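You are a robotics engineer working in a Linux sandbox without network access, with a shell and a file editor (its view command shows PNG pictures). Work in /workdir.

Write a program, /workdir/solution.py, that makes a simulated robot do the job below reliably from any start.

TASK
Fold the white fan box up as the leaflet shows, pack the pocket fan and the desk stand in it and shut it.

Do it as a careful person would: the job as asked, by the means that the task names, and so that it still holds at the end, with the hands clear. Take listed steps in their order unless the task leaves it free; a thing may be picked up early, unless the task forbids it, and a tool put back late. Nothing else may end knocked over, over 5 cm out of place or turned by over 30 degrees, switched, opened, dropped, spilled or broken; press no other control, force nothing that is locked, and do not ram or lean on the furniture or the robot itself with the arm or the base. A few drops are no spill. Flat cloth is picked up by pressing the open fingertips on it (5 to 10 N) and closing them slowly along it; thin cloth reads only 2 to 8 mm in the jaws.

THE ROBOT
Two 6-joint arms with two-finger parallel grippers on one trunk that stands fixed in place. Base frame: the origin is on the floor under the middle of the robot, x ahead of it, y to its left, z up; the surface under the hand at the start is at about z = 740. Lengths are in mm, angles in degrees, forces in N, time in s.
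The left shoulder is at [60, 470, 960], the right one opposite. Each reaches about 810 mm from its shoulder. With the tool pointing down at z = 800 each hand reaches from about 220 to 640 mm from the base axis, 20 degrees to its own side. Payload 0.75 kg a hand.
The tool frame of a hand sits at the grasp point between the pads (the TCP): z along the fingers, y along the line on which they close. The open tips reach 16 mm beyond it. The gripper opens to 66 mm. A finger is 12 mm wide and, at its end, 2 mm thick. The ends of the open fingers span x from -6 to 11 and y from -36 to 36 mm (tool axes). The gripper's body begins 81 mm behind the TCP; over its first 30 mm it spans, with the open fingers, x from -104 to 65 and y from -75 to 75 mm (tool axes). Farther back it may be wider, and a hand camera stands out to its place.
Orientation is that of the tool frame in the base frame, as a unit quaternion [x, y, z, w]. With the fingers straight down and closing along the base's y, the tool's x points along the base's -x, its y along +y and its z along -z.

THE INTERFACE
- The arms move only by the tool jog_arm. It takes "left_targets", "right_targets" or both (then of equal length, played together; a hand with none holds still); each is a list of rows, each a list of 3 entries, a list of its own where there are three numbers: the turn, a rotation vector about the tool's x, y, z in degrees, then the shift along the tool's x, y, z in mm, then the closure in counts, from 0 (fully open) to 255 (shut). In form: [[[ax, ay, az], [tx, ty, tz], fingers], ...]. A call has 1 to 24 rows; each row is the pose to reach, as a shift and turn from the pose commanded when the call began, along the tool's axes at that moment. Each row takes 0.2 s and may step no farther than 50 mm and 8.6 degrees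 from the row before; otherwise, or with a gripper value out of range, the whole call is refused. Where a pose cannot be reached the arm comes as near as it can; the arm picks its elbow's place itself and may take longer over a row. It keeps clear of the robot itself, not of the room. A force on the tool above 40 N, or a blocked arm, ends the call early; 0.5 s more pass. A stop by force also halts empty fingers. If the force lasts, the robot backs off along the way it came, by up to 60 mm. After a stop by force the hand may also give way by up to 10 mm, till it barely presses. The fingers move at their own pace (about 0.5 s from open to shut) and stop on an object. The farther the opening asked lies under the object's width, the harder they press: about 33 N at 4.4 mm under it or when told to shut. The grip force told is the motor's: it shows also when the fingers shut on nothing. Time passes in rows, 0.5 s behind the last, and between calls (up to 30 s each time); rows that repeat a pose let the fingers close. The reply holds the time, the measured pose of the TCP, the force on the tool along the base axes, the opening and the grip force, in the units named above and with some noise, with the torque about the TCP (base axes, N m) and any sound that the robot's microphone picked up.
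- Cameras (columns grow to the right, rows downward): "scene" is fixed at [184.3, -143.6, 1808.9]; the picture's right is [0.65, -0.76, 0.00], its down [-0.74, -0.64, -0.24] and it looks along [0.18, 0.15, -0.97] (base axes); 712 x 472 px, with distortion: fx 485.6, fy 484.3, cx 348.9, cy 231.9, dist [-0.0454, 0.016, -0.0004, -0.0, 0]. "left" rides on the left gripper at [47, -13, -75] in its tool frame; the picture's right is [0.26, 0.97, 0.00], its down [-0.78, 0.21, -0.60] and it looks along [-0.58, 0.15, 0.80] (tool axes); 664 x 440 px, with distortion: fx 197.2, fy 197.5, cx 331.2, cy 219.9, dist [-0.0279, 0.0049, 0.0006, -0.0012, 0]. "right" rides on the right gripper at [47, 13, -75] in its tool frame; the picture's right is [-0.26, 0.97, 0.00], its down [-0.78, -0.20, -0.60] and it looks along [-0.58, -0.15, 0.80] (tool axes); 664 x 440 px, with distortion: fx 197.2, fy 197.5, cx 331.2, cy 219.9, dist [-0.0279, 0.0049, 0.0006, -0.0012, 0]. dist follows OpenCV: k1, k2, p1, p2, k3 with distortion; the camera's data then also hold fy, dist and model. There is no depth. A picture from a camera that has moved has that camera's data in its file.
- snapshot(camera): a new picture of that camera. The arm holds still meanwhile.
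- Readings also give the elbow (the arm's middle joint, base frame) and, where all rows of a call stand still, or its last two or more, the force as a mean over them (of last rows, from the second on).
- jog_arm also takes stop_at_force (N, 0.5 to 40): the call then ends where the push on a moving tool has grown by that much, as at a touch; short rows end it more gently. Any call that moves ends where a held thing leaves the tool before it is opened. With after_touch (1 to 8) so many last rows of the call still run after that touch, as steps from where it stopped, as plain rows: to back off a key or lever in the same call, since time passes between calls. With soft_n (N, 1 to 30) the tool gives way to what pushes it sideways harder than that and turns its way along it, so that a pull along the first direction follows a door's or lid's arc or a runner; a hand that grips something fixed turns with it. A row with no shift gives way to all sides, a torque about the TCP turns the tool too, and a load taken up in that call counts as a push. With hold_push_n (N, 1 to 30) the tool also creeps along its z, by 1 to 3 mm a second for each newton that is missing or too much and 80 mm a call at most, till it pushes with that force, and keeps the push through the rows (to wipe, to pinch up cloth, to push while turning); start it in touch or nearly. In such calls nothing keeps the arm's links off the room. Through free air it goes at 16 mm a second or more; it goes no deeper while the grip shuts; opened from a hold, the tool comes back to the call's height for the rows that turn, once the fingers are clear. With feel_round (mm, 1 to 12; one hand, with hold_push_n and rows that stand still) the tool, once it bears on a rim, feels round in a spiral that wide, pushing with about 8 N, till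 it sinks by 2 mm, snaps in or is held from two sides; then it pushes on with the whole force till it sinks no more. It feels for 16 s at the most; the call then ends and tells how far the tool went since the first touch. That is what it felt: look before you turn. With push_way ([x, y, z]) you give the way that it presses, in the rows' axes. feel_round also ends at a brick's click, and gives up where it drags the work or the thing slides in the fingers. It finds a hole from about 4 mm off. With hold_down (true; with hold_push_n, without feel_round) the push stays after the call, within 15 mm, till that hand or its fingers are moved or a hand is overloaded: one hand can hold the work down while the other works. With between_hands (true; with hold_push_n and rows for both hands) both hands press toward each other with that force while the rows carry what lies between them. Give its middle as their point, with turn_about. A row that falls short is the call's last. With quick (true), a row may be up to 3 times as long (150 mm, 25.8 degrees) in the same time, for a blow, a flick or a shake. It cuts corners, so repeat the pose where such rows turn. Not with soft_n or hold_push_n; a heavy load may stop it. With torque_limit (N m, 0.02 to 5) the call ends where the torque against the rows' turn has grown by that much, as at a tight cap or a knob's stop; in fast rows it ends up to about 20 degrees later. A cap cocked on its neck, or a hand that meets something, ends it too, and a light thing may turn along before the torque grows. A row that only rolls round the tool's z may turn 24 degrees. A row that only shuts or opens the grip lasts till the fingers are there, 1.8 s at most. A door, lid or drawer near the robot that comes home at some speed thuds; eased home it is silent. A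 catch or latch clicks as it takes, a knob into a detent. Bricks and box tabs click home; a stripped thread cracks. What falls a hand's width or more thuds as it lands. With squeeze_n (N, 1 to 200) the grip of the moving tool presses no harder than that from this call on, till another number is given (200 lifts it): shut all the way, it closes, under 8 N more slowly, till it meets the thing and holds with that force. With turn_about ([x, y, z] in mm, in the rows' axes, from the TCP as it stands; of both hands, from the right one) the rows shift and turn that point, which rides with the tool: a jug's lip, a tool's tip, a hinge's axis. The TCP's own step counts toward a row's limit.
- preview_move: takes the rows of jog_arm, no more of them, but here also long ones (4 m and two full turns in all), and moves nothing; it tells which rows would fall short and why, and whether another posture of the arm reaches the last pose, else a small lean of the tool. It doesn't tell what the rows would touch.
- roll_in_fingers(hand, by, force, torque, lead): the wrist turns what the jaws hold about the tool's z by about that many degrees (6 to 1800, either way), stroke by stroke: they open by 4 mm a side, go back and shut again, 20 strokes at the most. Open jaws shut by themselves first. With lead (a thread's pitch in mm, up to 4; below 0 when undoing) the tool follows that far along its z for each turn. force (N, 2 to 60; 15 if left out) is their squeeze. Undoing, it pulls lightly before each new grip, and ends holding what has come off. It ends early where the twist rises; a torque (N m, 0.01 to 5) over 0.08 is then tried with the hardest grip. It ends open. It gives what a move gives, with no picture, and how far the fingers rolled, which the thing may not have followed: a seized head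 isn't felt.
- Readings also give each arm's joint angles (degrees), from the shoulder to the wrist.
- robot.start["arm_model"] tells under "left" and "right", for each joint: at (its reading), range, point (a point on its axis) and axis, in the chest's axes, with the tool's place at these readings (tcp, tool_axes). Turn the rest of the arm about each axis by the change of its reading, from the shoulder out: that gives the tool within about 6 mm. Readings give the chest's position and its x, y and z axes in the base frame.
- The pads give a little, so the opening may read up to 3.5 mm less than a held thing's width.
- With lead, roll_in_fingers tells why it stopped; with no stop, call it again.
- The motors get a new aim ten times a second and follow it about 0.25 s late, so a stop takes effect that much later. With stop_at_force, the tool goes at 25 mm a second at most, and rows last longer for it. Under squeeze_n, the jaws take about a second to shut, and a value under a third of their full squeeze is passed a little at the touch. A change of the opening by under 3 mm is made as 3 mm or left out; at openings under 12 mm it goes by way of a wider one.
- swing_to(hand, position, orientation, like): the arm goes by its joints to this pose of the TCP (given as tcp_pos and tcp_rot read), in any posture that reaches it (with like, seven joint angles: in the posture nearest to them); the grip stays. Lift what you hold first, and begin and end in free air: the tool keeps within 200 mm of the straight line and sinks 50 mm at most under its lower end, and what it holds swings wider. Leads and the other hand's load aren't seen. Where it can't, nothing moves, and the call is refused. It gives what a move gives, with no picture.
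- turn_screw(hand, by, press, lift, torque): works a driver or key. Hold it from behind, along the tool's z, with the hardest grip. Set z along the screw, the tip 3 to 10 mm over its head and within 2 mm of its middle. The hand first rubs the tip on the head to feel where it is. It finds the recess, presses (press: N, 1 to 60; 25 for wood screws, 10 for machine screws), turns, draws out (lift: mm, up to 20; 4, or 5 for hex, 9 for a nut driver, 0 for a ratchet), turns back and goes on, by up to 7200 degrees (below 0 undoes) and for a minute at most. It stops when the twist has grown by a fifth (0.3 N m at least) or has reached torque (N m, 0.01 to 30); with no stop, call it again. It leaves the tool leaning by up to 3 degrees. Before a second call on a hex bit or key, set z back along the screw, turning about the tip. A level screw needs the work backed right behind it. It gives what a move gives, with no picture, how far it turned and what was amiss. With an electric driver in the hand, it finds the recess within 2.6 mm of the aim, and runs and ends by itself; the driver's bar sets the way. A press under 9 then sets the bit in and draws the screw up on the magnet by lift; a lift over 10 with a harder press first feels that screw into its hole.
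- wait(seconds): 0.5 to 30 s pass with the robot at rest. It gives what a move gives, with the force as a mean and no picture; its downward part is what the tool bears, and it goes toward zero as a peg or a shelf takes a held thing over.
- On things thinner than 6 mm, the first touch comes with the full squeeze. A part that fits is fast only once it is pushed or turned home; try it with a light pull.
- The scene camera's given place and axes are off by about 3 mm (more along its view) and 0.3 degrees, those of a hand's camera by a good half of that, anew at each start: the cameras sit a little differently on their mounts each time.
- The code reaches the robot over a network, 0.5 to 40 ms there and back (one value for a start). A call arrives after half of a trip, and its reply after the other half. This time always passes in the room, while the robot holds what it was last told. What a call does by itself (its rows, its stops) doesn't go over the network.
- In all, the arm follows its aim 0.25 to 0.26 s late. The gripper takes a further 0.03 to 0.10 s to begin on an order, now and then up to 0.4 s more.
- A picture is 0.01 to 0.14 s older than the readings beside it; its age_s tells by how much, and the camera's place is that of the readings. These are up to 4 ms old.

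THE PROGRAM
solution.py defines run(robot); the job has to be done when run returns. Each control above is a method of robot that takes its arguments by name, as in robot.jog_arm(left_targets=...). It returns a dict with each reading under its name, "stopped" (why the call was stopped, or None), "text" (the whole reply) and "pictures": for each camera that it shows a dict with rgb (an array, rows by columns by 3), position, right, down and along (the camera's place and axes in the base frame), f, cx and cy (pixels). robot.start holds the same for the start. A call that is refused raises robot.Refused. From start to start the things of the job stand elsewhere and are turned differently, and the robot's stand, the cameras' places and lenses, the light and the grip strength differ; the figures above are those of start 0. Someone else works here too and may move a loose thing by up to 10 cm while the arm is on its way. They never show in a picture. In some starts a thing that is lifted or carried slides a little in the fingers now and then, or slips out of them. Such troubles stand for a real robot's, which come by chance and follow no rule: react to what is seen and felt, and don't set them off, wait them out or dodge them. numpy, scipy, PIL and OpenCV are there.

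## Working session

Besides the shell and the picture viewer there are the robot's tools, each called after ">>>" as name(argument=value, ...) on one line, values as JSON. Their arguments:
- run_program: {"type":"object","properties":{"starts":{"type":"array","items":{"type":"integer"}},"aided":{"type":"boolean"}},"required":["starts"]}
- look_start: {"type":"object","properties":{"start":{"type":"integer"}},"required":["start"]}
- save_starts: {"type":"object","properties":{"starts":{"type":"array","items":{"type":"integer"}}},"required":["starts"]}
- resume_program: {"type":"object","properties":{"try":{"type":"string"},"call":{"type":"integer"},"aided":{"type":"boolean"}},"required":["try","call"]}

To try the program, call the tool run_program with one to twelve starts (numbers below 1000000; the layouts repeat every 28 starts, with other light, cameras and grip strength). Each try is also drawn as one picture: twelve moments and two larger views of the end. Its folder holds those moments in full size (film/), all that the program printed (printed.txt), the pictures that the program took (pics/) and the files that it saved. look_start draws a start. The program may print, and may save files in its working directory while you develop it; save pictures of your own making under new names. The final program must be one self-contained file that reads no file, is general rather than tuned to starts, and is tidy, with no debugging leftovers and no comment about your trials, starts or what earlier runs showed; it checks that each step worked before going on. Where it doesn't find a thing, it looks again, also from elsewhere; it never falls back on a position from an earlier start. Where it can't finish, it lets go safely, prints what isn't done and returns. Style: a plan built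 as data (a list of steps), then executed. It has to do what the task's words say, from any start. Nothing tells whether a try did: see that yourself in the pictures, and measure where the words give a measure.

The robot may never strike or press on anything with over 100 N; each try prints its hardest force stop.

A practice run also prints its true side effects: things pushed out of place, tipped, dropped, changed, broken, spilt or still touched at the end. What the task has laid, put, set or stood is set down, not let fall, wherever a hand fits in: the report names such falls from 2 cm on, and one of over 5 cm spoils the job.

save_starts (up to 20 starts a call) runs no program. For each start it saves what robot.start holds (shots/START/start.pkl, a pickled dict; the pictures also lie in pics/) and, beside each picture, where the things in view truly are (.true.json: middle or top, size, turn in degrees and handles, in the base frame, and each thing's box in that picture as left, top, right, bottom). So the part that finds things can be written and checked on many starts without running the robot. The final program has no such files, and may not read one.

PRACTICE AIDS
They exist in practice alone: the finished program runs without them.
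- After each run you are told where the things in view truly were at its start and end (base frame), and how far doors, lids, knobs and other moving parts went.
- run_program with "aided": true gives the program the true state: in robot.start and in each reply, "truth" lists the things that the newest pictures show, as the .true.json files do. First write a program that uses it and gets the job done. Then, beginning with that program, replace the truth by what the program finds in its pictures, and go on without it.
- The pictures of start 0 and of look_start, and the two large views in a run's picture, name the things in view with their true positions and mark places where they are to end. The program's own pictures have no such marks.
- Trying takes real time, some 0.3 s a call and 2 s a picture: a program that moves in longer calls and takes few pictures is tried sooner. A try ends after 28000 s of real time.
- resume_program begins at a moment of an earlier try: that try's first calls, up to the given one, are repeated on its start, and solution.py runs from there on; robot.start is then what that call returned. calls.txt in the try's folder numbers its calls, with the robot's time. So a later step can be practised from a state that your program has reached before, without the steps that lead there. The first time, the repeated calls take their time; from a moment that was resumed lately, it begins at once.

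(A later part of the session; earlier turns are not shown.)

```bash
cd /workdir; sed -n 1,300p src/p6*.py
```

```text
# ---------------------------------------------------------------- holding and sliding the blank

def hold(job, hand, u, v, lean=30, force=18, width=6, height=CARD):
    """Presses the card down with one hand's fingertips."""
    def at(z, lean):
        return finger_at((u, v, height + z), attitude(-90 * SIDE[hand], lean))

    lean = job.lean_for(hand, lean, lambda lean: (at(0, lean), at(110, lean)))
    job.go(**{hand: [at(110, lean)]})
    job.glance(hand)
    job.go(**{hand: [Aim(at(80, lean), width), at(25, lean)]})
    job.go(step=8, **{hand: [at(6, lean), at(0, lean), pushing(0, 0, -force / 2), pushing(0, 0, -force)]})


def slide(job, goal, force=10):
    """Slides the blank over the table to goal, under the fingertips of both hands."""
    beyond = blend(job.box, goal, 1.08)
    spots = {'left': 10 if job.folds['inner'] > 7 else 150, 'right': -195}
    skew = np.tan(np.radians(np.clip(place_of(job.box)[2], -35, 35))) / 2

    def at(hand, z, lean):
        return finger_at((skew * spots[hand], spots[hand], CARD + z), attitude(-90 * SIDE[hand], lean))

    leans = {hand: job.lean_for(hand, 10, lambda lean: [frame @ at(hand, z, lean) for frame in (job.box, beyond) for z in (0, 110)],
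                                np.eye(4)) for hand in HANDS}
    job.go(**{hand: [at(hand, 110, leans[hand])] for hand in HANDS})
    job.glance('left')
    job.go(**{hand: [Aim(at(hand, 80, leans[hand]), 20), at(hand, 25, leans[hand])] for hand in HANDS})
    job.go(step=8, **{hand: [at(hand, 6, leans[hand]), at(hand, 0, leans[hand]), pushing(0, 0, -force / 2),
                             pushing(0, 0, -force)] for hand in HANDS})
    paths = {}
    for hand in HANDS:
        tips = [blend(job.box, beyond, t) @ job.aimed(hand) for t in np.linspace(0, 1, 11)]
        pulls = [.8 * force * (B - A)[:2, 3] / max(np.linalg.norm((B - A)[:2, 3]), .6) for A, B in zip(tips, tips[1:])]
        paths[hand] = [Aim(T, None, (*pull, -force)) for T, pull in zip(tips[1:], pulls)]
    job.go(np.eye(4), step=12, rest=2, **paths)
    job.box = goal
    job.go(**{hand: [pushing(0, 0, -force)] for hand in HANDS})
    job.lift_off(*HANDS)


def drag(job, goal):
    """Draws the box over the table to goal by its rolled front wall."""
    grasp = pose([0, RIM_V, RIM_Z - 22], attitude(0, 10))
    job.go(left=[Aim(pose([0, 0, 110]) @ grasp, OPEN)])
    job.glance('left')
    job.go(left=[Aim(pose([0, 0, 45]) @ grasp, 32)])
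    job.go(step=10, left=[grasp])
    job.grip('left', 0, squeeze=20, rest=5)
    job.box = goal
    job.go(step=12, swing=3, rest=2, left=[grasp])
    job.grip('left', 32)
    job.lift_off('left')


# Where the box is to stand for a step, and by how much it may lie nearer, farther or turned.
Station = namedtuple('Station', 'x yaw nearer farther turned')
FAR, NEAR, MIDDLE = Station(332, -8, 15, 12, 4), Station(422, -8, 4, 10, 4), Station(402, -7, 4, 10, 4)
FRONT, TURNED, FREE = Station(395, -7, 25, 18, 7), Station(400, 10, 6, 16, 4), Station(395, 6, 25, 25, 10)


def place_for(job, station):
    """A station's place; it moves out and to the left where the table may begin too far from the robot."""
    x = max(station.x, min(job.first_x - 95, 365))
    return x, 30 + 2 * (x - station.x), station.yaw


def bring_to(job, station):
    place = place_for(job, station)
    for leeway in (0, 3, 6, 15):
        dx, dy, dyaw = place_of(job.box) - place
        if max(-dx - station.nearer, dx - station.farther, abs(dy) - 20, 2 * (abs(dyaw) - station.turned)) <= leeway:
            return
        (drag if 'front' in job.fixed else slide)(job, level(*place))
        job.survey()
    raise Trouble('the blank does not slide to its place')


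# ---------------------------------------------------------------- bending a flat panel up

# A crease's frame has x outward along the flat panel; the hand faces along its y (way = 1) or against it.
Crease = namedtuple('Crease', 'place length hand way pinch bend holder rest_angle')
Pinch = namedtuple('Pinch', 'along lean slant roll')
Bend = namedtuple('Bend', 'along lean ramp peak force lift most dwell')
WING = Pinch(0, 15, 2.9, 34), Bend(0, 15, 10, 172, 2.5, 2.5, 8, 4), (0, 0, 15), 97
CREASES = {
    'far side': Crease((126.5, 0, 0), 53.2, 'left', -1, Pinch(35, 25, 2.5, 30), Bend(35, 30, 6, 148, 2.5, 2.5, 10, 10), (-45, -17), 88),
    'near side': Crease((-126.5, 0, 180), 53.2, 'left', 1, Pinch(-45, 0, 2.5, 30), Bend(-35, 15, 6, 148, 2.5, 2.5, 9, 10), (45, -17), 88),
    'inner': Crease((0, 123.9, 90), 51.6, 'left', -1, Pinch(30, 0, 2.5, 30), Bend(-30, 5, 10, 90, 6, 1, 16, 4), (-30, -12, 38), 35),
    'far wing': Crease((122, -191, 0), 45, 'right', 1, *WING),
    'near wing': Crease((-122, -191, 180), 45, 'right', -1, *WING),
    'flap': Crease((0, -235.2, -90), 44.5, 'right', 1, WING[0], Bend(0, 15, 10, 102, 8, -3, 14, 4), (0, 0, 15), 55)}
SPRING_SET = .575


def pinch_up(job, crease, slant):
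    """Pinches a flat panel between its edge and a finger pressed on its neighbour, and rolls it up a little."""
    hand, arm, (along, lean, _, roll) = crease.hand, job.arms[crease.hand], crease.pinch

    def go(*aims, **options):
        job.go(job.box @ level(*crease.place, z=0), **options, **{hand: aims})

    def at(tilt, x, z, width, lean):
        return finger_at((x, along, z), turn([0, tilt, 0]) @ attitude(90 * crease.way, lean), crease.way, width)

    x = crease.length + 6 - OPEN
    at = partial(at, lean=job.lean_for(hand, lean, lambda lean: (at(slant, x, 95, OPEN, lean), at(-roll, x, 0, 50, lean)),
                                       job.box @ level(*crease.place, z=0)))
    go(Aim(at(slant, x, 95, OPEN), OPEN))
    job.glance(hand)
    go(at(slant, x, 25, OPEN))
    go(at(slant, x, 10, OPEN), step=8)
    job.settle(hand)
    go(at(slant, x, CARD, OPEN), pushing(0, 0, -6), step=3)
    go(Aim(None, crease.length + 1, (-3, 0, -6)), rest=3, squeeze=30)
    width = arm.width
    x = (inv(job.box @ level(*crease.place, z=0)) @ arm.tip())[0, 3] - width / 2
    try:
        go(Aim(at(slant, x, CARD + 1.5, width), None, (0, 0, -10)), Aim(at(slant, x, CARD, width), None, (0, 0, -15)),
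           pushing(0, 0, -20))
        job.grip(hand, crease.length - 8, squeeze=14)
        go(*[Aim(at(tilt, x, CARD, width), None, (-2, 0, -20)) for tilt in (-8, -roll)], swing=4)
        job.wait(2)
        go(at(-.75 * roll, x, CARD, width), at(-roll / 2, x, CARD, width), pushing(0, 0, 0), step=6, swing=5)
    except Slipped:
        pass
    go(*[Aim(at(-roll / 2, x - 8, 6, OPEN), OPEN, (0, 0, 0))] * 3, at(-roll / 2, x - 8, 25, OPEN), at(0, x - 8, 70, OPEN),
       step=4, squeeze=200)


def bend_over(job, crease, angle, peak):
    """Bends a panel that stands at angle on to peak with the outer finger, and keeps it there a while."""
    hand, length, (along, lean, ramp, _, force, lift, most, dwell) = crease.hand, crease.length, crease.bend

    def go(*aims, **options):
        job.go(job.box @ level(*crease.place, z=0), **options, **{hand: aims})

    def at(x, z, lean):
        return finger_at((x, along, z), turn([0, ramp, 0]) @ attitude(90 * crease.way, lean), -crease.way)

    def under(angle, effort=1, depth=15):
        (c, s), pad = unit(angle), unit(85 - ramp)
        if angle < 85 - ramp:
            edge = np.array([length * c + HALF * s, HALF + length * s - HALF * c])
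            point = edge - pad * min(depth, (edge[1] - 2) / pad[1])
        else:
            point = (length - depth) * c + HALF * s, HALF + (length - depth) * s - HALF * c
        push = -force * s - np.interp(angle, [35, 65], [7, 0]), 0, lift * c * np.interp(angle, [30, 60], [.3, 1])
        return Aim(at(*point), None, effort * np.array(push))

    at = partial(at, lean=job.lean_for(hand, lean, lambda lean: [at(length + 10, z, lean) for z in (0, 95)],
                                       job.box @ level(*crease.place, z=0)))
    outside, low, first = (length + 10, 2.5, 8) if angle < 55 else (length * unit(angle)[0] + 28, length - 15, 66)
    go(Aim(at(outside, 95), OPEN))
    job.glance(hand)
    go(at(outside, low + 18))
    go(at(outside, low), step=6)
    go(*[under(a) for a in span(first, 66, 6)], step=5)
    go(*[under(a) for a in np.linspace(66, peak, 11)], step=8, rest=1)
    job.press_on(hand, most, 2)
    for _ in range(dwell // 2):
        job.press_on(hand, most, 1)
        job.wait(1.3)
    clear = max(22, length * unit(SPRING_SET * peak - 15)[0] + 12)
    go(*[under(a, 0) for a in np.linspace(peak, 75, 7)], at(clear, length - 15), at(clear, length + 30), step=14)


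def fold_panel(job, name):
    crease = CREASES[name]
    for change in (0, .6, -.5, 1.1, None):
        if not job.arms[OTHER[crease.hand]].push.any():
            hold(job, OTHER[crease.hand], *crease.holder)
        if job.folds[name] >= 7:
            break
        if change is None:
            raise Trouble(f'the {name} did not come up from the table')
        pinch_up(job, crease, crease.pinch.slant + change)
        job.folds[name] = 12
        job.survey({name: 12}, [crease.hand], behind=270)
    peak = job.peaks.get(name, crease.bend.peak)
    if name in job.peaks and job.folds[name] > crease.rest_angle / 2:
        peak = min(peak + np.clip((crease.rest_angle - job.folds[name]) / SPRING_SET, 0, 20), 176)
    bend_over(job, crease, job.folds[name], peak)
    job.peaks[name], job.folds[name] = peak, crease.rest_angle
    job.lift_off(OTHER[crease.hand])


# ---------------------------------------------------------------- the ears and the side walls

def fold_ear(job, name, peak, radius=43, height=17):
    """Swings an ear of a standing side wall inward with the corner of the outer finger."""
    su, sv = 1 if 'far' in name else -1, 1 if 'front' in name else -1
    hand = 'left' if sv > 0 else 'right'

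    def at(angle, lean, z=height, off=HALF, force=0):
        (c, s), width = unit(angle), np.interp(angle, [-30, 0, 45], [OPEN, 44, 34])
        R = attitude(-sv * (90 - su * np.interp(angle, [70, 155], [0, 55])), lean)
        point = np.array([su * (127.5 - radius * s + off * c), sv * (60.7 + radius * c + off * s), z])
        return Aim(pose(point - R[:, 1] * su * sv * width / 2 + R[:, 0] * TIP_HALF, R), width,
                   (-su * c * force, -sv * s * force, 0))

    first = int(np.clip(job.folds[name] - 3, -33, -15))
    hold(job, OTHER[hand], -45 * su, -17 * sv)
    at = partial(at, lean=job.lean_for(hand, 22, lambda lean: [at(first, lean, 110, 16).pose] + [
        at(a, lean).pose for a in (first, 45, 90, peak)]))
    job.go(**{hand: [at(first, z=110, off=16)]})
    job.glance(hand)
    job.go(**{hand: [at(first, z=68, off=16)]})
    job.go(step=12, **{hand: [at(first, off=16)]})
    peak += 4 * job.attempt
    job.go(step=7, **{hand: [at(a, force=1.5 * (a > 0)) for a in (*range(first, peak - 8, 15), peak)]})
    job.press_on(hand, 8)
    job.wait(3)
    job.go(step=12, **{hand: [at(a) for a in (135, 120, 100, 80)] + [at(75, off=12), at(75, z=90, off=12)]})
    job.folds[name] = 85
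    job.go(**{hand: [pose([0, 130 * sv, 150], attitude(-90 * sv, 27))]})
    job.lift_off(OTHER[hand])


def square_side(job, name):
    """Pushes a side wall upright again, as folding its ears leaves it leaning outward."""
    su = 1 if 'far' in name else -1

    def at(u, z, lean):
        return Aim(finger_at((su * u, 35, z), attitude(-90, lean), su, 60), 60)

    hold(job, 'right', -45 * su, -17)
    at = partial(at, lean=job.lean_for('left', 30, lambda lean: [at(150, z, lean).pose for z in (39, 100)]))
    job.go(left=[at(150, 100)])
    job.glance('left')
    job.go(step=10, left=[at(150, 39)])
    job.go(step=4, rest=3, left=[at(123 - 2 * job.attempt, 39)])
    job.go(step=8, left=[at(145, 39), at(145, 90)])
    job.folds[name] = 89
    job.go(left=[pose([0, 130, 150], attitude(-90, 27))])
    job.lift_off('right')


# ---------------------------------------------------------------- the rolled front wall

RIM_V, RIM_Z = 60.8, 55.9


def on_inner(front, rim, inner, r):
    """(v, z) of the point on the inner wall's under side that is r from its crease, and the way it bends."""
    angle = front + rim + inner
    point = (64.1, HALF) + 53.1 * unit(front) + 6.7 * unit(front + rim) + r * unit(angle) + HALF * unit(angle - 90)
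    return point, angle


def inner_edge(job):
    return on_inner(job.folds['front'], job.folds['rim'], job.folds['inner'], 54.6)[0]


def raise_front(job, u=30):
    """Bends the front wall up against the ears with the outer finger under the creased inner wall."""
    def at(v, z, push=(0, 0)):
        return Aim(finger_at((u, v, z), attitude(0, 5, -27), 1), OPEN, np.r_[0, push])

    def under(front):
        point, angle = on_inner(front, 5, 72, 10)
        return at(*point, np.interp(front, [0, 30, 90], [11, 9, 8]) * unit(angle + 75))

    hold(job, 'right', *CREASES['inner'].holder)
    v, z = inner_edge(job)
    job.go(left=[at(v + 12, 110)])
    job.glance('left')
    job.go(step=12, left=[at(v + 12, z + 5), at(v + 4, z - 8), at(140, 10), at(130, 10)])
    job.follow(5, left=[under(front) for front in (0, 8, 16, 26, 38, 50, 62, 74, 83, 87)])
    job.go(step=10, left=[under(front)._replace(push=(0, 0, 0)) for front in (75, 60, 48)] + [at(125, 55), at(135, 115)])
    job.folds['front'] = 45
    job.lift_off('right')


def on_wall(v, z, push=(0, 0), width=OPEN):
    """The left hand astride the front wall, with its inner fingertip at (v, z)."""
    return Aim(finger_at((30, v, z), attitude(0, 5), -1, width), width, np.r_[0, push])


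def lay_inner_over(job, last):
    """Pushes the front wall up by the inner wall and bends that over the ears; returns the aims it went through."""
    front, rim, inner = (job.folds[name] for name in ('front', 'rim', 'inner'))
    stages = [(front, 0, inner, 1), (62, 2, inner + 4, 2), (74, 3, inner + 10, 3), (84, 5, inner + 18, 4),
              (86, 6, inner + 28, 5)] + [(88, 9, angle, 6) for angle in span(last - 22, last, 11) if angle > inner + 32]
    path = []
    for front, give, inner, force in stages:
        (v, z), angle = on_inner(front, rim + give, inner, 40)
        path.append(on_wall(v + 2 * unit(angle)[1], z, force * unit(angle + 85)))
    hold(job, 'right', *CREASES['inner'].holder)
    outside = max(inner_edge(job)[0] + 18, 130)
    job.go(left=[on_wall(outside, 125)])
    job.glance('left')
    job.go(left=[on_wall(outside, path[0].pose[2, 3])])
    job.follow(4, 6, left=path)
    return [on_wall(outside, 125)] + path


def crease_inner(job):
    """Bends the inner wall well over once, so that its crease gives way first when the wall is rolled."""
    path = lay_inner_over(job, 100)
```

```bash
cd /workdir; sed -n 300,600p src/p6*.py
```

```text
    path = lay_inner_over(job, 100)
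    job.wait(4)
    job.go(step=10, left=[aim._replace(push=(0, 0, 0)) for aim in path[::-1]])
    job.folds.update(front=50, inner=55)
    job.lift_off('right')


def roll_front(job):
    """Rolls the inner wall down behind the ears, pinches it against the front wall and presses its tabs home."""
    def closing(rim, inner, force):
        (v, z), angle = on_inner(90, rim, inner, 42)
        return on_wall(v, z, force * unit(angle + 75), min(OPEN, 76 - v))

    if job.folds['front'] < 80:
        lay_inner_over(job, 114)
        job.folds['rim'] = 25
        path = [closing(*k) for k in ((13, 120, 6), (13, 132, 7), (18, 136, 12), (30, 132, 16), (42, 128, 19), (52, 125, 21))]
        held = job.aimed('right')
        job.follow(4, left=path, right=[Aim(held, None, np.array([0, -.7 * aim.push[1], -19])) for aim in path])
    else:
        hold(job, 'right', *CREASES['inner'].holder)
        job.go(left=[on_wall(25, 100)])
        job.go(step=10, left=[on_wall(25, 10)])
    job.grip('left', 0, squeeze=28, rest=7)
    job.arms['left'].aim = job.arms['left'].angles
    job.go(rest=6, squeeze=13, left=[pushing(0, 0, 0)], right=[pushing(0, 0, -10)])
    if not 5 < job.arms['left'].width < 14:
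        raise Trouble('the inner wall is not pinched against the front wall')
    job.folds.update(front=90, rim=58, inner=121)
    press_tabs_home(job)


def press_tabs_home(job):
    """With the left hand pinching the rolled wall, presses on its top, at last with both hands."""
    def right_at(z, v=59.5):
        return Aim(pose([-65, v, z], attitude(90, 18, -20)), 0)

    def press(right, left):
        job.go(rest=3, right=[pushing(0, 0, -right)], left=[pushing(0, 0, -left)])

    clicks = job.clicks
    job.lift_off('right', height=80)
    job.go(right=[right_at(95, -10)._replace(width=OPEN)])
    job.glance('right')
    job.go(right=[right_at(80, -10), right_at(76)])
    job.go(step=6, right=[right_at(66), right_at(59)])
    for forces in ((10, 8), (18, 16), (24, 21), (27, 25), (29, 27), (29, 27), (29, 27)):
        if job.clicks == clicks:
            press(*forces)
    if job.clicks == clicks:
        raise Trouble('the tabs did not click home')
    job.fix(front=90, rim=90, inner=90)
    job.go(left=[pushing(0, 0, 0)])
    job.grip('left', 30)
    job.go(step=12, left=[job.risen('left', 70), Aim(pose([55, RIM_V, 70], attitude(0, 5)), 0)], rest=2)
    job.go(step=5, left=[pose([55, RIM_V, RIM_Z], attitude(0, 5))])
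    for forces in ((25, 12), (27, 20)):
        press(*forces)
    job.lift_off(*HANDS)


# ---------------------------------------------------------------- packing

# The hand, where it grips along the thing and how high, the width there, and how far the folding
# needs the table on that hand's side.
Packing = namedtuple('Packing', 'hand grip_at height width room')
PACKING = {'fan': Packing('left', 12, 6, 30, 220), 'stand': Packing('right', 0, 6, 46, 290)}
STAND_FACING, FLAP_V = 20, 52


def take(job, name, least_lean=15):
    """Grips a thing where it lies; returns the hand's pose in the thing's frame."""
    (hand, grip_at, height, width, _), arm = PACKING[name], job.arms[PACKING[name].hand]

    def grasp_at(lean):
        return pose([grip_at, 0, height], attitude(facing - job.places[name][2], lean))

    def still_there(back, up):
        job.go(np.eye(4), **{hand: [Aim(pose([*(-back * unit(facing)), up]) @ level(*job.places[name]) @ grasp_at(lean), OPEN)]})
        return job.look_again(name, hand) < 10

    for _ in range(5):
        facing = wrap(job.places[name][2] + 20, 90) - 20 if name == 'fan' else STAND_FACING
        lean = job.lean_for(hand, least_lean, lambda lean: [pose([0, 0, z]) @ grasp_at(lean) for z in (0, 110)],
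                            level(*job.places[name]))
        job.go(**{hand: [job.risen(hand, 110)]})
        if still_there(45, 110) and still_there(15, 62):
            break
    else:
        raise Trouble(f'the {name} does not stay in one place')
    grasp, frame = grasp_at(lean), level(*job.places[name])
    job.go(frame, step=15, **{hand: [pose([0, 0, z]) @ grasp for z in (45, 28)]})
    job.settle(hand)
    job.go(frame, step=10, **{hand: [grasp]})
    job.grip(hand, 0, squeeze=25, rest=7)
    if abs(arm.width - width + 1.5) > 5:
        raise Trouble(f'the {name} is not between the fingers')
    return grasp


def set_down(job, name, goal):
    """Lowers a held thing till it stands, lets it go and lifts the hand; goal is the hand's pose."""
    hand, width = PACKING[name].hand, PACKING[name].width
    job.go(step=8, **{hand: [pose([0, 0, 1]) @ goal, pushing(0, 0, -4)]})
    if job.arms[hand].width < width - 8:
        raise Slipped(f'the {name} has slipped out')
    job.go(rest=3, squeeze=200, **{hand: [Aim(None, width + 9, (0, 0, 0))]})
    job.go(step=15, **{hand: [pose([0, 0, 80]) @ goal]})


def make_room(job):
    """Moves the fan and the stand outward if they lie where the blank is to be folded."""
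    for name, (hand, *_, room) in PACKING.items():
        if (SIDE[hand] * outline_of(name, job.places[name])[:, 1]).min() < room + (hand == 'left') * place_for(job, FAR)[1]:
            grasp = take(job, name)
            x, _, yaw = job.places[name]
            place = np.array([np.clip(x, 330, 480), SIDE[hand] * 390, yaw])
            goal = inv(job.box) @ level(*place) @ grasp
            job.go(step=15, **{hand: [job.risen(hand, grasp[2, 3] + 12), pose([0, 0, 12]) @ goal]})
            set_down(job, name, goal)
            job.places[name] = place


def put_in(job, name, grasp, place):
    hand, goal = PACKING[name].hand, level(*place, CARD) @ grasp
    job.go(np.eye(4), step=45, **{OTHER[hand]: [PARKED[OTHER[hand]]]})
    job.go(step=15, **{hand: [job.risen(hand, 85)]})
    job.go(step=20, **{hand: [pose([0, 0, 75]) @ goal]})
    job.glance(hand)
    set_down(job, name, goal)
    job.places[name] = place_of(job.box @ level(*place, 0))


def beside_handle(fan):
    """The middle (u, v) of the room between the fan's handle and the flap's way, and that room's width."""
    u = 45 * np.sign(unit(fan[2])[0])
    edge = fan[1] + (u - fan[0]) * np.tan(np.radians(fan[2])) + 15 / abs(unit(fan[2])[0])
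    return (u, (edge + FLAP_V) / 2), FLAP_V - edge


def pack_fan(job):
    """Lays the fan in the box aslant, with its handle toward the back, so that the stand fits beside it."""
    grasp = take(job, 'fan')
    put_in(job, 'fan', grasp, (-14, -19, -13) if grasp[0, 0] < 0 else (14, -19, 193))
    near = job.places['fan'] + grid(span(-40, 40, 10), span(-40, 40, 10), span(-30, 30, 15))
    score, job.places['fan'] = find_thing(job.survey(), 'fan', near)
    job.packed_fan = place_of(inv(job.box) @ level(*job.places['fan']))
    u, v, _ = outline_of('fan', job.packed_fan).T
    if score < .3 or np.abs(u).max() > 112 or v.min() < -63 or v.max() > FLAP_V or beside_handle(job.packed_fan)[1] < 54:
        raise Trouble('the fan does not lie in its place in the box')


def pack_stand(job, facing=80):
    spot = beside_handle(job.packed_fan)[0]
    lean = job.lean_for('right', 15, lambda lean: [pose([*spot, z], attitude(facing, lean)) for z in (8, 90)])
    put_in(job, 'stand', take(job, 'stand', lean), (*spot, facing - STAND_FACING))


# ---------------------------------------------------------------- shutting

def on_lid(back, lid, r, depth):
    """(v, z) of the point r along the lid from its crease and depth toward its inside, and that inward way."""
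    inward = unit(90 - back - lid)
    return (-64.1, HALF) + 52.9 * unit(180 - back) + r * unit(180 - back - lid) + depth * inward, inward


def hold_rim(job):
    hold(job, 'left', -10, RIM_V + 3, lean=50, force=20, width=30, height=RIM_Z - 1)
    job.go(left=[pushing(0, -2, -20)])


def raise_back(job, peak=65):
    """Takes the near wing and lifts the lid by it, so that the back wall stays bent a little."""
    def at(back, depth=15, width=None, force=0):
        point, inward = on_lid(back, 0, 46 + (depth - 15) * min(1, 55 / depth) - 3, depth)
        lean = min(job.folds['near wing'], 102) - 90
        R = turn([-back, 0, 0]) @ turn([0, lean, 0]) @ attitude(90, 35)
        return Aim(pose([-122 + depth * np.tan(np.radians(lean)), *point], R), width, (0, *(force * inward)))

    hold_rim(job)
    back = job.folds['back']
    job.go(right=[at(back, 110, OPEN)])
    job.glance('right')
    job.go(right=[at(back, 55, 28)])
    job.go(step=8, right=[at(back, 15)])
    job.grip('right', 0, squeeze=25, rest=5)
    job.go(step=8, swing=4, rest=2, right=[at(a, force=2.5) for a in span(back + 5, peak + 5 * job.attempt, 5)])
    job.wait(8)
    job.go(step=10, right=[at(a) for a in np.linspace(peak, .55 * peak, 4)])
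    job.grip('right', 28)
    job.go(step=15, right=[at(.55 * peak, 55), at(.55 * peak, 90)])
    job.folds['back'] = 25
    job.go(step=12, left=[pushing(0, 0, 0), job.risen('left', 120)])


def behind_lid(back, lid, push=(0, 0), lean=55):
    """The right hand's fingertips on the outside of the lid; under its end while it is still low."""
    R = attitude(90, lean)
    if back + lid < 58:
        point = on_lid(back, lid, 119.6, -HALF)[0] + 30 * unit(lean - 103) + 9.4 * R[1:, 0]
    else:
        r = np.interp(back + lid, [58, 90], [82, 60])
        point = on_lid(back, lid, r, -HALF - TIP_HALF * abs(unit(180 - back - lid - lean)[1]))[0]
    return Aim(pose([-10, *point], R), 50, np.r_[0, push])


def before_box(v, z):
    return pose([-10, v, z], attitude(-90, 50))


def shoehorn(v, z, force=0):
    """The left hand tilted so that the outer face of one finger stands upright, with its tip at (v, z)."""
    return Aim(finger_at((-10, v, z), attitude(0, 5, -27), -1, 40), 40, np.r_[0, force * unit(195)])


def flap_tip(lid, flap):
    return on_lid(90, lid, 118.2, 0)[0] + 44.5 * unit(90 - lid - flap)


def tip_lid_over(job, last=56):
    """Pushes the back wall up and the lid over, till a push from above keeps it so without the left hand."""
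    back, lid = job.folds['back'], job.folds['lid']
    hold_rim(job)
    start = behind_lid(back, lid).pose
    job.go(right=[Aim(pose([0, v, z]) @ start, 50) for v, z in ((-70, max(180 - start[2, 3], 0)), (-70, 0), (-12, 0))])
    job.go(step=10, right=[behind_lid(a, lid, 2.5 * unit(90 - a - lid)) for a in np.linspace(back, 90, 9)])
    job.follow(5, 8, right=[behind_lid(90, a, 5.5 * unit(-a)) for a in np.linspace(max(lid, 8), last, 6)])
    job.go(rest=1, left=[pushing(0, 0, -18)], right=[pushing(0, 1.5, -5.5)])
    job.go(step=12, left=[pushing(0, 0, -force) for force in (12, 7, 3, 0)] + [
        before_box(v, z) for v, z in ((75, 66), (115, 90), (110, 145))])
    job.folds.update(back=90, lid=last)
    job.watch('left', {})


def tuck_flap(job, bent=110):
    """Bends the flap in by its edge with a left finger, and lowers the lid till the flap has slid down it into the box."""
    lid, flap = job.folds['lid'], job.folds['flap']
    offset = inv(job.box) @ job.arms['right'].tip() @ inv(behind_lid(90, lid).pose)

    def lead(*stages):
        tips = [flap_tip(*stage[:2]) for stage in stages]
        right = [behind_lid(90, at, force * unit(-at) + (2, 0)) for at, _, force in stages]
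        job.follow({'left': (0, 7, 3), 'right': (0, 6, 6)}, left=[shoehorn(v + 3, max(z - 12, 47), 6.5) for v, z in tips],
                   right=[aim._replace(pose=offset @ aim.pose) for aim in right])

    v, z = flap_tip(lid, flap)
    job.go(left=[shoehorn(v + 30, z + 10), shoehorn(v + 14, z - 8)])
    job.go(step=5, left=[shoehorn(v + 3, z - 11)])
    low = np.clip(lid, 56, 62)
    lead(*[(low, angle, 7) for angle in (*np.linspace(flap + 10, bent, 6), bent)])
    if job.aimed('left')[1, 3] - (inv(job.box) @ job.arms['left'].tip())[1, 3] < -4:
        raise Trouble('the flap does not bend in')
    lead(*[(angle, bent, 8) for angle in np.linspace(low + 3, 68, 3)])
    lead(*[(angle, bent, force) for angle, force in ((70, 9), (72, 10), (75, 11), (75, 11))])
    job.go(step=4, left=[shoehorn(54, 52), shoehorn(62, 62), shoehorn(70, 72)])
    job.go(left=[before_box(110, 145)], right=[pushing(0, 1, -7)])
    job.watch('left', {'lid': 75, 'flap': 98}, {'lid': 75, 'flap': 65})
    if job.folds['flap'] < 82:
        raise Trouble('the flap is not behind the front wall')


def shut_lid(job):
    if job.folds['back'] + job.folds['lid'] < 150:
        tip_lid_over(job)
        tuck_flap(job)
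    else:
        job.go(right=[behind_lid(90, 50)])
    job.go(step=4, right=[behind_lid(90, 92, (0, -8), 45)])
    job.go(rest=3, right=[pushing(0, 0, -16)])
    job.wait(6)
    job.lift_off('right', height=150)
    job.folds.update(back=89, lid=93, flap=86)
    job.wait(5)
```

```bash
cd /workdir; ls dev; cat dev/harness.py; cat dev/go dev/s dev/v dev/w; ls runs | tail -8
```

```text
__pycache__
blank_top.npy
cal2.py
cal3.py
cal4.py
chains.pkl
cmdfit.py
core.py
dry.py
dry2.py
ev.py
exp12.py
fing.py
go
harness.py
jl.py
leaf.py
lg.py
lib.py
look.py
maps.py
mont.py
newlib.py
o
ops.py
s
show.py
src_085
src_089
sub.py
v
vis.py
w
"""Dev wrapper: runs src/p*.py with logging, saved states and pictures."""
import sys,os,traceback;sys.path.insert(0,'/workdir/dev')
from newlib import *
class Proxy:
    def __init__(s,robot,n=0):
        s.robot=robot;s.start=robot.start;s.Refused=robot.Refused;s.n=n;s.out=open('out.txt','a',buffering=1);s.job=None;s.truth={};s.seen={};s.log=[];s.tags=[]
        s.note(robot.start)
    def say(s,*a):print(s.n,*a,file=s.out)
    def note(s,r):
        for t in r.get('truth') or []:s.truth[t['name']]=t
    def __getattr__(s,k):
        def f(**a):
            try:r=getattr(s.robot,k)(**a)
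            except s.Refused as e:s.say('!! refused',k,str(e)[:200]);raise
            s.n+=1;s.note(r);s.last=r
            for l in r['text'].split('\n'):
                if not l.startswith(('left_','right_','time','chest','left joints','right joints','taken','stops so')) and l.strip():s.say('>>',l[:200])
            return r
        return f
    def tline(s):
        tr=list(s.truth.values());o=[];b=s.truth.get('white fan box')
        if not b:return ''
        o.append('| %d,%d,%d,%d'%(*b['centre'],truth_of(tr,'white fan box')[2])+(f" tilt{b['tilt']}" if b['tilt'] else ''))
        for n,a in truth_folds(tr).items():
            if abs(a-s.seen.get(n,0))>=1.5:o.append(f'{short(n)}={a:.0f}');s.seen[n]=a
        for n in('pocket fan','desk stand'):
            if n in s.truth:
                c=np.array(s.truth[n]['centre'])
                if np.abs(c-s.seen.get(n,0)).max()>3:o.append(f"{n.split()[1]}@{c.astype(int)}{s.truth[n]['yaw']:.0f}"+(f" tilt{s.truth[n]['tilt']}" if s.truth[n]['tilt'] else ''));s.seen[n]=c
        return ' '.join(o)
def instrument(m,P):
    f=lambda x,p=0:','.join(f'{v:.{p}f}' for v in x)
    def where():
        st=[x for x in traceback.extract_stack() if '/src/p' in x.filename and x.filename.split('/')[-1][1] in '567' and x.name not in('go','press','<lambda>','<listcomp>')]
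        return f'{st[-1].name}:{st[-1].lineno}' if st else ''
    call=m.Hands.call
    def call2(s,control,**a):
        r=call(s,control,**a)
        if control!='snapshot':
            I=m.inv(s.box);hs=[h for h in m.HANDS if h+'_targets' in a or a.get('hand')==h]
            P.say('.',where(),*[f"{h[0]}:{f((I@s.arms[h].tip())[:3,3],1)} e{f(-I[:3,:3]@s.arms[h].lag(),1)} w{s.arms[h].width:.0f} p{f(I[:3,:3]@s.arms[h].push)} F{f(I[:3,:3]@r[h+'_ft_force'])}" for h in hs],P.tline())
        return r
    m.Hands.call=call2
    snap=m.Job.snap
    def snap2(s,c):
        v=snap(s,c);p=dict(v.picture);p['rgb']=cv2.imencode('.png',p['rgb'])[1]
        os.makedirs('shots',exist_ok=True)
        pickle.dump(dict(n=P.n,cam=c,pic=p,eye=v.eye,cast=np.median(s.casts[c],0),box=s.box,folds=dict(s.folds),truth=list(P.truth.values()),where=where(),angles={h:a.angles for h,a in s.arms.items()},places=dict(s.places)),open(f'shots/{P.n:04d}.pkl','wb'))
        return v
    m.Job.snap=snap2
    def fits(name):
        g=getattr(m,name)
        def h(*a,**k):
            r=g(*a,**k);P.fit=r;return r
        setattr(m,name,h)
    fits('fit_card')
    def wrap(name):
        g=getattr(m.Job,name)
        def h(s,*a,**k):
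            B=s.box
            try:return g(s,*a,**k)
            finally:
                tr=list(P.truth.values());tb=truth_of(tr,'white fan box');tf=truth_folds(tr);ch=list(a[0]) if name=='survey' and a else ['back','lid','flap'] if name=='watch' else []
                P.say(name,a[0] if name!='survey' else '',f(m.place_of(s.box),1),'d',f(m.place_of(m.inv(B)@s.box),1),f'n{P.fit.found} s{P.fit.share:.2f}','err '+f(m.place_of(s.box)-tb,1) if tb is not None else '',
                      *([f"{short(n)}{'*'*(n in ch)}={v:.0f}"+(f'/{tf[n]:.0f}' if n in tf else '') for n,v in s.folds.items() if n in ch or abs(v-tf.get(n,v))>3] if name!='glance' else []))
        setattr(m.Job,name,h)
    wrap('survey');wrap('glance');wrap('watch')
    ft=m.find_thing
    def ft2(v,n,p):
        r=ft(v,n,p);t=truth_of(list(P.truth.values()),{'fan':'pocket fan','stand':'desk stand'}[n]);P.say('find',n,len(v),f'{r[0]:.2f}',f(r[1]),'' if t is None else 'true '+f(t));return r
    m.find_thing=ft2
    cal=m.Job.calibrate
    def cal2(s,x):
        r=cal(s,x);P.say('cal',r,*[f(a.offsets,1) for a in s.arms.values()]);return r
    m.Job.calibrate=cal2
    ti=m.Trouble.__init__
    def ti2(s,*a):
        ti(s,*a)
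        if not any(x.name=='reaches' for x in traceback.extract_stack()):P.say('!! trouble',where(),*a)
    m.Trouble.__init__=ti2
def main(robot,resume=None,first=0,last=99,exp=None):
    m=load();n=0
    os.system('cat /workdir/src/p*.py > program.py')
    if resume:
        here=os.path.basename(os.getcwd());k=here.split('_start')[-1] if '_start' in here else ''
        fs=[f for r in resume.split() for f in glob.glob(f'/workdir/runs/{r}*/state{first}.pkl')]
        sts=[pickle.load(open(f,'rb')) for f in fs]
        near=lambda st:sum(np.abs(st['job']['arms'][h].angles-np.array(robot.start[h+'_joint angles'])[m.JOINTS]).sum() for h in m.HANDS)
        st=min(sts,key=near);n=st['n'];assert near(st)<3,near(st)
    P=Proxy(robot,n);instrument(m,P)
    if resume:job=m.Job.__new__(m.Job);job.__dict__.update(st['job']);job.robot=P;job.__dict__.setdefault('seen',dict(job.folds));P.truth={**st['truth'],**P.truth}
    else:job=m.Job(P)
    def keep(k):pickle.dump(dict(n=P.n,truth=P.truth,job={a:b for a,b in job.__dict__.items() if a!='robot'}),open(f'state{k}.pkl','wb'))
    try:
        if exp:return exp(m,job,P)
        for k,step in list(enumerate(m.PLAN))[first:last+1]:
            keep(k);P.say(f'== {k} {step.what}');amiss=m.carry_out(job,step)
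            if amiss:P.say('!! FAILED',amiss);break
        else:keep(k+1);P.say('== DONE')
        if last==99:m.let_go(job)
    except Exception:P.say('!! CRASH',traceback.format_exc()[-900:])
#!/bin/bash
# dev/go ARGS : thin solution; prints the call number for resume
cd /workdir
printf "import sys; sys.path.insert(0,'/workdir/dev')\nimport harness\ndef run(robot): harness.main(robot, $1)\n" > solution.py
python3 - "$1" <<'P'
import sys,glob,pickle
sys.path.insert(0,'/workdir/dev')
a=eval('dict('+sys.argv[1]+')')
import newlib;newlib.load()
if a.get('resume'):
    for r in a['resume'].split():
        for f in sorted(glob.glob(f"/workdir/runs/{r}*/state{a['first']}.pkl")):print(f.split('/')[-2],pickle.load(open(f,'rb'))['n'])
P
#!/bin/bash
# dev/s RUN : one line per run + troubles + repeated steps
cd /workdir
for d in runs/$1*; do python3 - $d <<'P'
import sys,re
L=open(sys.argv[1]+'/out.txt').read().split('\n');o=[];step=None;n=0;starts=[]
for l in L:
    m=re.match(r'(\d+) == (\d+)',l)
    if m:starts.append((int(m[2]),int(m[1])));step=m[2]
    if '!!' in l or ('>> ' in l and 'heard' in l and 'click' not in l):o.append(f'   [{step}] '+l[:170])
print('##',sys.argv[1][5:],'DONE' if any('== DONE' in l for l in L) else 'FAIL',' '.join(f'{k}@{n}' for k,n in starts))
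last=None
for x in o[:int(12)]:print(x)
P
done
#!/bin/bash
# dev/v [RUNPREFIX] [FROM TO] : summary lines, or all lines of calls FROM..TO
cd /workdir
if [ -z "$1" -o "$1" = - ]; then p=$(ls -d runs/*_start* | tail -1 | cut -d/ -f2 | cut -d_ -f1); else p=$1; fi
for d in runs/$p*; do echo "## $d"
if [ -n "$2" ]; then awk -v a=$2 -v b=$3 '$1>=a && $1<=b' $d/out.txt | cut -c1-230
else grep -v ' \. ' $d/out.txt | grep -Ev "${X:-^[0-9]+ (glance|find)}" | sed -E 's/survey  [-0-9.,]+ d [-0-9.,]+ /sv /' | cut -c1-200; fi; done
#!/bin/bash
# dev/w RUN FROM TO : compact call lines
cd /workdir; dev/v $1 $2 $3 | grep -v ">> [^s]" | sed -E 's/ (fan|stand)@\[[^]]*\][-0-9]*( tilt[0-9]+)?//g; s/ \. / /; s/\| ([0-9]+),([-0-9]+),74[12],/|\1,\2,/' | cut -c1-${W:-170}
091_start22
092_start22
093_start10
093_start14
093_start2
093_start4
093_start6
093_start7
```

```bash
cd /workdir; W=260 dev/w 093_start7 647 700
```

```text
## runs/093_start7
647 survey  401.4,30.4,10.3 d -2.3,-2.2,1.0 n666 s0.81 err 1.4,-4.6,-0.7 back*=24/25 Ffe=83/90 Nfe=84/90
647 == 20 shut the lid
648 hold:9 l:-9.6,60.7,169.2 e0.4,0.1,0.5 w66 p0,0,0 F1,0,3 |400,35,11
649 glance left 401.5,31.7,10.2 d 0.3,1.3,-0.1 n129 s0.64 err 1.5,-3.3,-0.8
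650 hold:11 l:-10.9,60.1,84.3 e-0.9,-0.5,0.6 w30 p0,0,0 F-0,-1,3 |400,35,11
651 hold:12 l:-11.2,61.5,57.6 e-1.2,1.0,-1.2 w30 p0,0,-20 F-4,3,25 |400,35,11
652 hold_rim:468 l:-11.2,61.6,57.4 e-1.2,1.0,-1.4 w30 p-0,-2,-20 F-1,4,23 |400,35,11
653 tip_lid_over:524 r:-10.3,-217.2,45.1 e-0.3,0.8,1.5 w50 p0,0,0 F-6,-1,4 |400,35,11
654 tip_lid_over:525 r:-7.9,-65.2,117.9 e2.1,0.7,3.4 w50 p0,2,-0 F-6,-6,3 |400,35,11 back=88 lid=7
655 tip_lid_over:526 r:-8.7,-57.8,118.2 e1.3,1.5,4.0 w50 p0,5,-1 F-6,-6,3 |400,35,11 back=90 lid=8
656 tip_lid_over:526 r:-6.8,-51.5,111.6 e3.2,-2.8,-0.8 w50 p-0,5,-3 F-7,-7,3 |400,35,11 tilt1 lid=14
657 tip_lid_over:526 r:-7.5,-42.0,107.6 e2.6,-3.5,-1.0 w50 p-1,5,-3 F-6,-8,4 | 400,35,743,11 tilt1 lid=23 Nbe=92
658 tip_lid_over:526 r:-7.6,-33.0,101.7 e2.4,-3.6,-1.6 w50 p-2,6,-4 F-6,-9,4 |400,35,11 lid=33
659 tip_lid_over:526 r:-7.6,-26.5,95.6 e2.4,-4.2,-1.8 w50 p-3,6,-4 F-5,-8,5 |400,35,11 lid=43
660 tip_lid_over:526 r:-7.7,-20.8,88.8 e2.3,-4.7,-1.7 w50 p-4,7,-4 F-6,-9,5 |400,35,11 lid=54
661 tip_lid_over:527 l:-10.9,60.7,57.5 e-0.9,0.2,-1.3 w31 p0,0,-18 F-1,2,21 r:-7.6,-20.2,87.6 e2.4,-4.1,-2.9 w50 p0,1,-6 F-7,-6,5 |400,35,11 lid=55
662 tip_lid_over:528 l:-11.0,110.0,146.5 e-1.0,0.0,1.5 w30 p0,0,0 F0,0,-5 |400,35,11
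664 watch left 401.2,33.3,10.3 d -0.0,1.6,0.1 n242 s0.78 err 1.2,-1.7,-0.7 back*=90/90 lid*=56/56 flap*=55/54 Ffe=83/90 Nfe=84/90
665 tuck_flap:546 l:-7.5,108.7,87.2 e-0.6,1.3,-0.7 w39 p0,0,0 F-3,5,2 |400,36,11
666 tuck_flap:547 l:-6.9,97.1,84.4 e0.0,0.7,-0.4 w39 p0,0,0 F-4,5,2 |400,36,11
667 lead:542 l:-6.7,92.3,76.8 e0.2,-0.9,0.0 w39 p-0,-6,-2 F-4,7,4 r:-7.2,-20.2,87.2 e0.5,0.9,-0.1 w50 p0,6,-6 F1,-1,6 |400,37,11 flap=61
668 lead:542 l:-6.7,88.9,70.2 e0.2,-0.2,-0.9 w39 p-0,-6,-2 F-3,7,2 r:-7.2,-20.2,87.2 e0.5,0.9,-0.1 w50 p0,6,-6 F1,-2,6 |400,37,11 flap=70
669 lead:542 l:-6.6,85.1,65.6 e0.3,0.9,-0.4 w39 p-0,-6,-1 F-5,9,3 r:-7.2,-20.2,87.1 e0.5,0.9,-0.1 w50 p0,5,-6 F1,-3,7 |400,37,11 flap=78
670 lead:542 l:-6.4,79.5,60.8 e0.6,1.0,-1.0 w38 p-0,-6,-1 F-4,8,2 r:-7.2,-20.2,87.1 e0.5,1.0,-0.1 w50 p0,5,-6 F-0,-3,8 |400,37,11 flap=87
671 lead:542 l:-6.3,73.1,57.2 e0.6,0.9,-1.4 w39 p-0,-7,-1 F-5,10,0 r:-7.1,-20.3,87.2 e0.6,0.9,-0.0 w50 p0,5,-6 F-0,-3,9 |401,37,11 flap=97
672 lead:542 l:-6.1,65.8,54.8 e0.8,0.1,-1.6 w38 p-0,-7,-1 F-5,11,-2 r:-6.8,-20.5,87.5 e0.9,0.6,0.3 w50 p0,5,-6 F-1,-3,10 |401,37,11 flap=107
673 lead:542 l:-6.1,65.3,54.9 e0.8,-0.3,-1.4 w38 p-0,-7,-0 F-6,11,-1 r:-6.8,-20.6,87.6 e0.9,0.6,0.4 w50 p0,4,-6 F-1,-4,10 |401,37,11
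674 lead:542 l:-5.7,65.7,50.7 e1.2,-1.0,0.1 w39 p-0,-6,-2 F0,3,1 r:-6.3,-19.1,86.3 e1.4,0.4,1.5 w50 p0,6,-7 F-7,-7,9 |401,37,11 lid=57 flap=109
675 lead:542 l:-5.7,67.7,41.5 e1.1,-0.0,-0.5 w39 p-0,-6,-2 F0,1,1 r:-6.2,-17.0,82.7 e1.5,0.1,1.5 w50 p0,5,-8 F-7,-7,10 |401,37,11 lid=62
676 lead:542 l:-6.1,68.8,36.0 e0.8,0.8,-2.2 w39 p-0,-6,-2 F1,1,0 r:-6.4,-15.4,79.6 e1.3,-0.4,2.2 w50 p0,5,-8 F-7,-9,13 |401,37,11 lid=65
677 lead:542 l:-6.1,68.8,35.7 e0.8,0.9,-2.5 w39 p-0,-6,-2 F1,2,0 r:-6.1,-14.9,77.6 e1.6,-0.7,2.1 w50 p0,5,-8 F-6,-7,12 |401,37,11 lid=68
678 lead:542 l:-6.3,68.8,35.6 e0.6,1.1,-2.6 w39 p-0,-7,-1 F-3,7,-1 r:-6.5,-13.6,74.7 e1.2,-0.2,1.0 w50 p0,5,-10 F-7,-7,13 |401,37,11 lid=71
679 lead:542 l:-4.9,67.6,36.2 e2.0,0.5,-2.0 w38 p-0,-7,-0 F-3,10,-1 r:-6.0,-13.2,71.9 e1.6,-0.8,0.9 w50 p0,5,-12 F-9,-9,15 |401,37,11 lid=75 Nbe=90
680 lead:542 l:-4.7,68.1,36.0 e2.2,0.9,-2.2 w38 p-0,-7,0 F-6,11,-1 r:-6.0,-13.2,71.5 e1.6,-0.8,0.5 w50 p0,5,-12 F-3,-6,14 |402,37,11
681 tuck_flap:554 l:-7.8,86.6,62.0 e-0.9,-1.3,-1.1 w39 p0,0,0 F4,-6,-5 |400,39,12 back=87 lid=90 flap=90 Fbe=90
682 tuck_flap:555 l:-9.6,109.1,145.5 e0.4,-0.9,0.5 w39 p0,0,0 F1,-1,-4 r:-11.6,-11.3,61.9 e-3.9,1.0,-9.1 w50 p0,1,-7 F-5,-3,3 |400,39,12
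684 watch left 401.3,36.5,10.7 d 0.7,3.2,0.5 n339 s0.84 err 1.3,-2.5,-1.3 back*=86/88 lid*=91/90 flap*=72/89 Ffe=83/90 Fbe=94/90 Nfe=84/90
684 !! trouble tuck_flap:558 the flap is not behind the front wall
685 let_go:44 l:-9.3,105.6,146.2 e0.5,-1.3,1.2 w54 p0,0,0 F1,-1,-4 r:-10.7,-13.6,64.4 e-2.2,1.8,-6.6 w65 p0,0,0 F-3,-1,-1 |400,39,12
686 let_go:44 l:-9.1,105.4,146.7 e0.7,-1.5,1.7 w54 p0,0,0 F1,-2,-4 r:-7.8,-63.5,106.3 e1.3,0.3,1.4 w65 p0,0,0 F7,3,-5 |400,39,12
687 let_go:44 l:-8.9,106.1,170.5 e0.9,-0.8,0.5 w54 p0,0,0 F0,-1,-5 r:-10.0,-64.3,170.2 e-0.9,-0.6,0.2 w65 p0,0,0 F-1,1,-5 |400,39,12
688 let_go:49 l:-22.1,373.0,225.7 e-12.3,266.1,55.7 w54 p0,0,0 F5,-3,-1 |400,39,12
689 let_go:49 r:-170.5,-410.7,226.0 e-161.4,-346.9,56.0 w65 p0,0,0 F7,0,0 |400,39,12
690 survey:83 l:0.6,110.6,169.5 e0.6,0.6,-0.5 w66 p0,0,0 F-4,5,-0 r:0.2,-268.0,171.9 e0.2,2.0,1.9 w65 p0,0,0 F-7,-0,-1 |400,39,12
693 survey  401.4,36.3,11.1 d 0.1,-0.2,0.3 n464 s0.80 err 1.4,-2.7,-0.9 back*=85/88 lid*=92/90 flap=72/89 Fs=93/90 Ffe=83/90 Fbe=94/90 Nfe=86/90
693 == DONE
694 let_go:44 l:1.3,110.5,169.9 e0.8,0.3,-0.1 w66 p0,0,0 F-3,4,-2 r:-0.8,-267.2,172.3 e0.7,2.5,2.3 w65 p0,0,0 F-6,-0,-0 |400,39,12
695 let_go:44 l:1.3,110.4,169.9 e0.8,0.2,-0.1 w66 p0,0,0 F-4,4,0 r:-0.7,-267.3,172.3 e0.9,2.5,2.3 w65 p0,0,0 F-5,-1,0 |400,39,12
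696 let_go:44 l:1.4,110.4,170.0 e0.9,0.2,-0.0 w66 p0,0,0 F-4,5,-0 r:-0.7,-267.3,172.3 e0.9,2.5,2.3 w65 p0,0,0 F-6,-0,0 |400,39,12
697 let_go:49 l:-19.9,373.0,226.4 e-20.5,262.8,56.4 w66 p0,0,0 F5,-3,0 |400,39,12
698 let_go:49 r:-174.0,-408.7,226.3 e-172.4,-138.9,56.3 w65 p0,0,0 F5,1,2 |400,39,12
```

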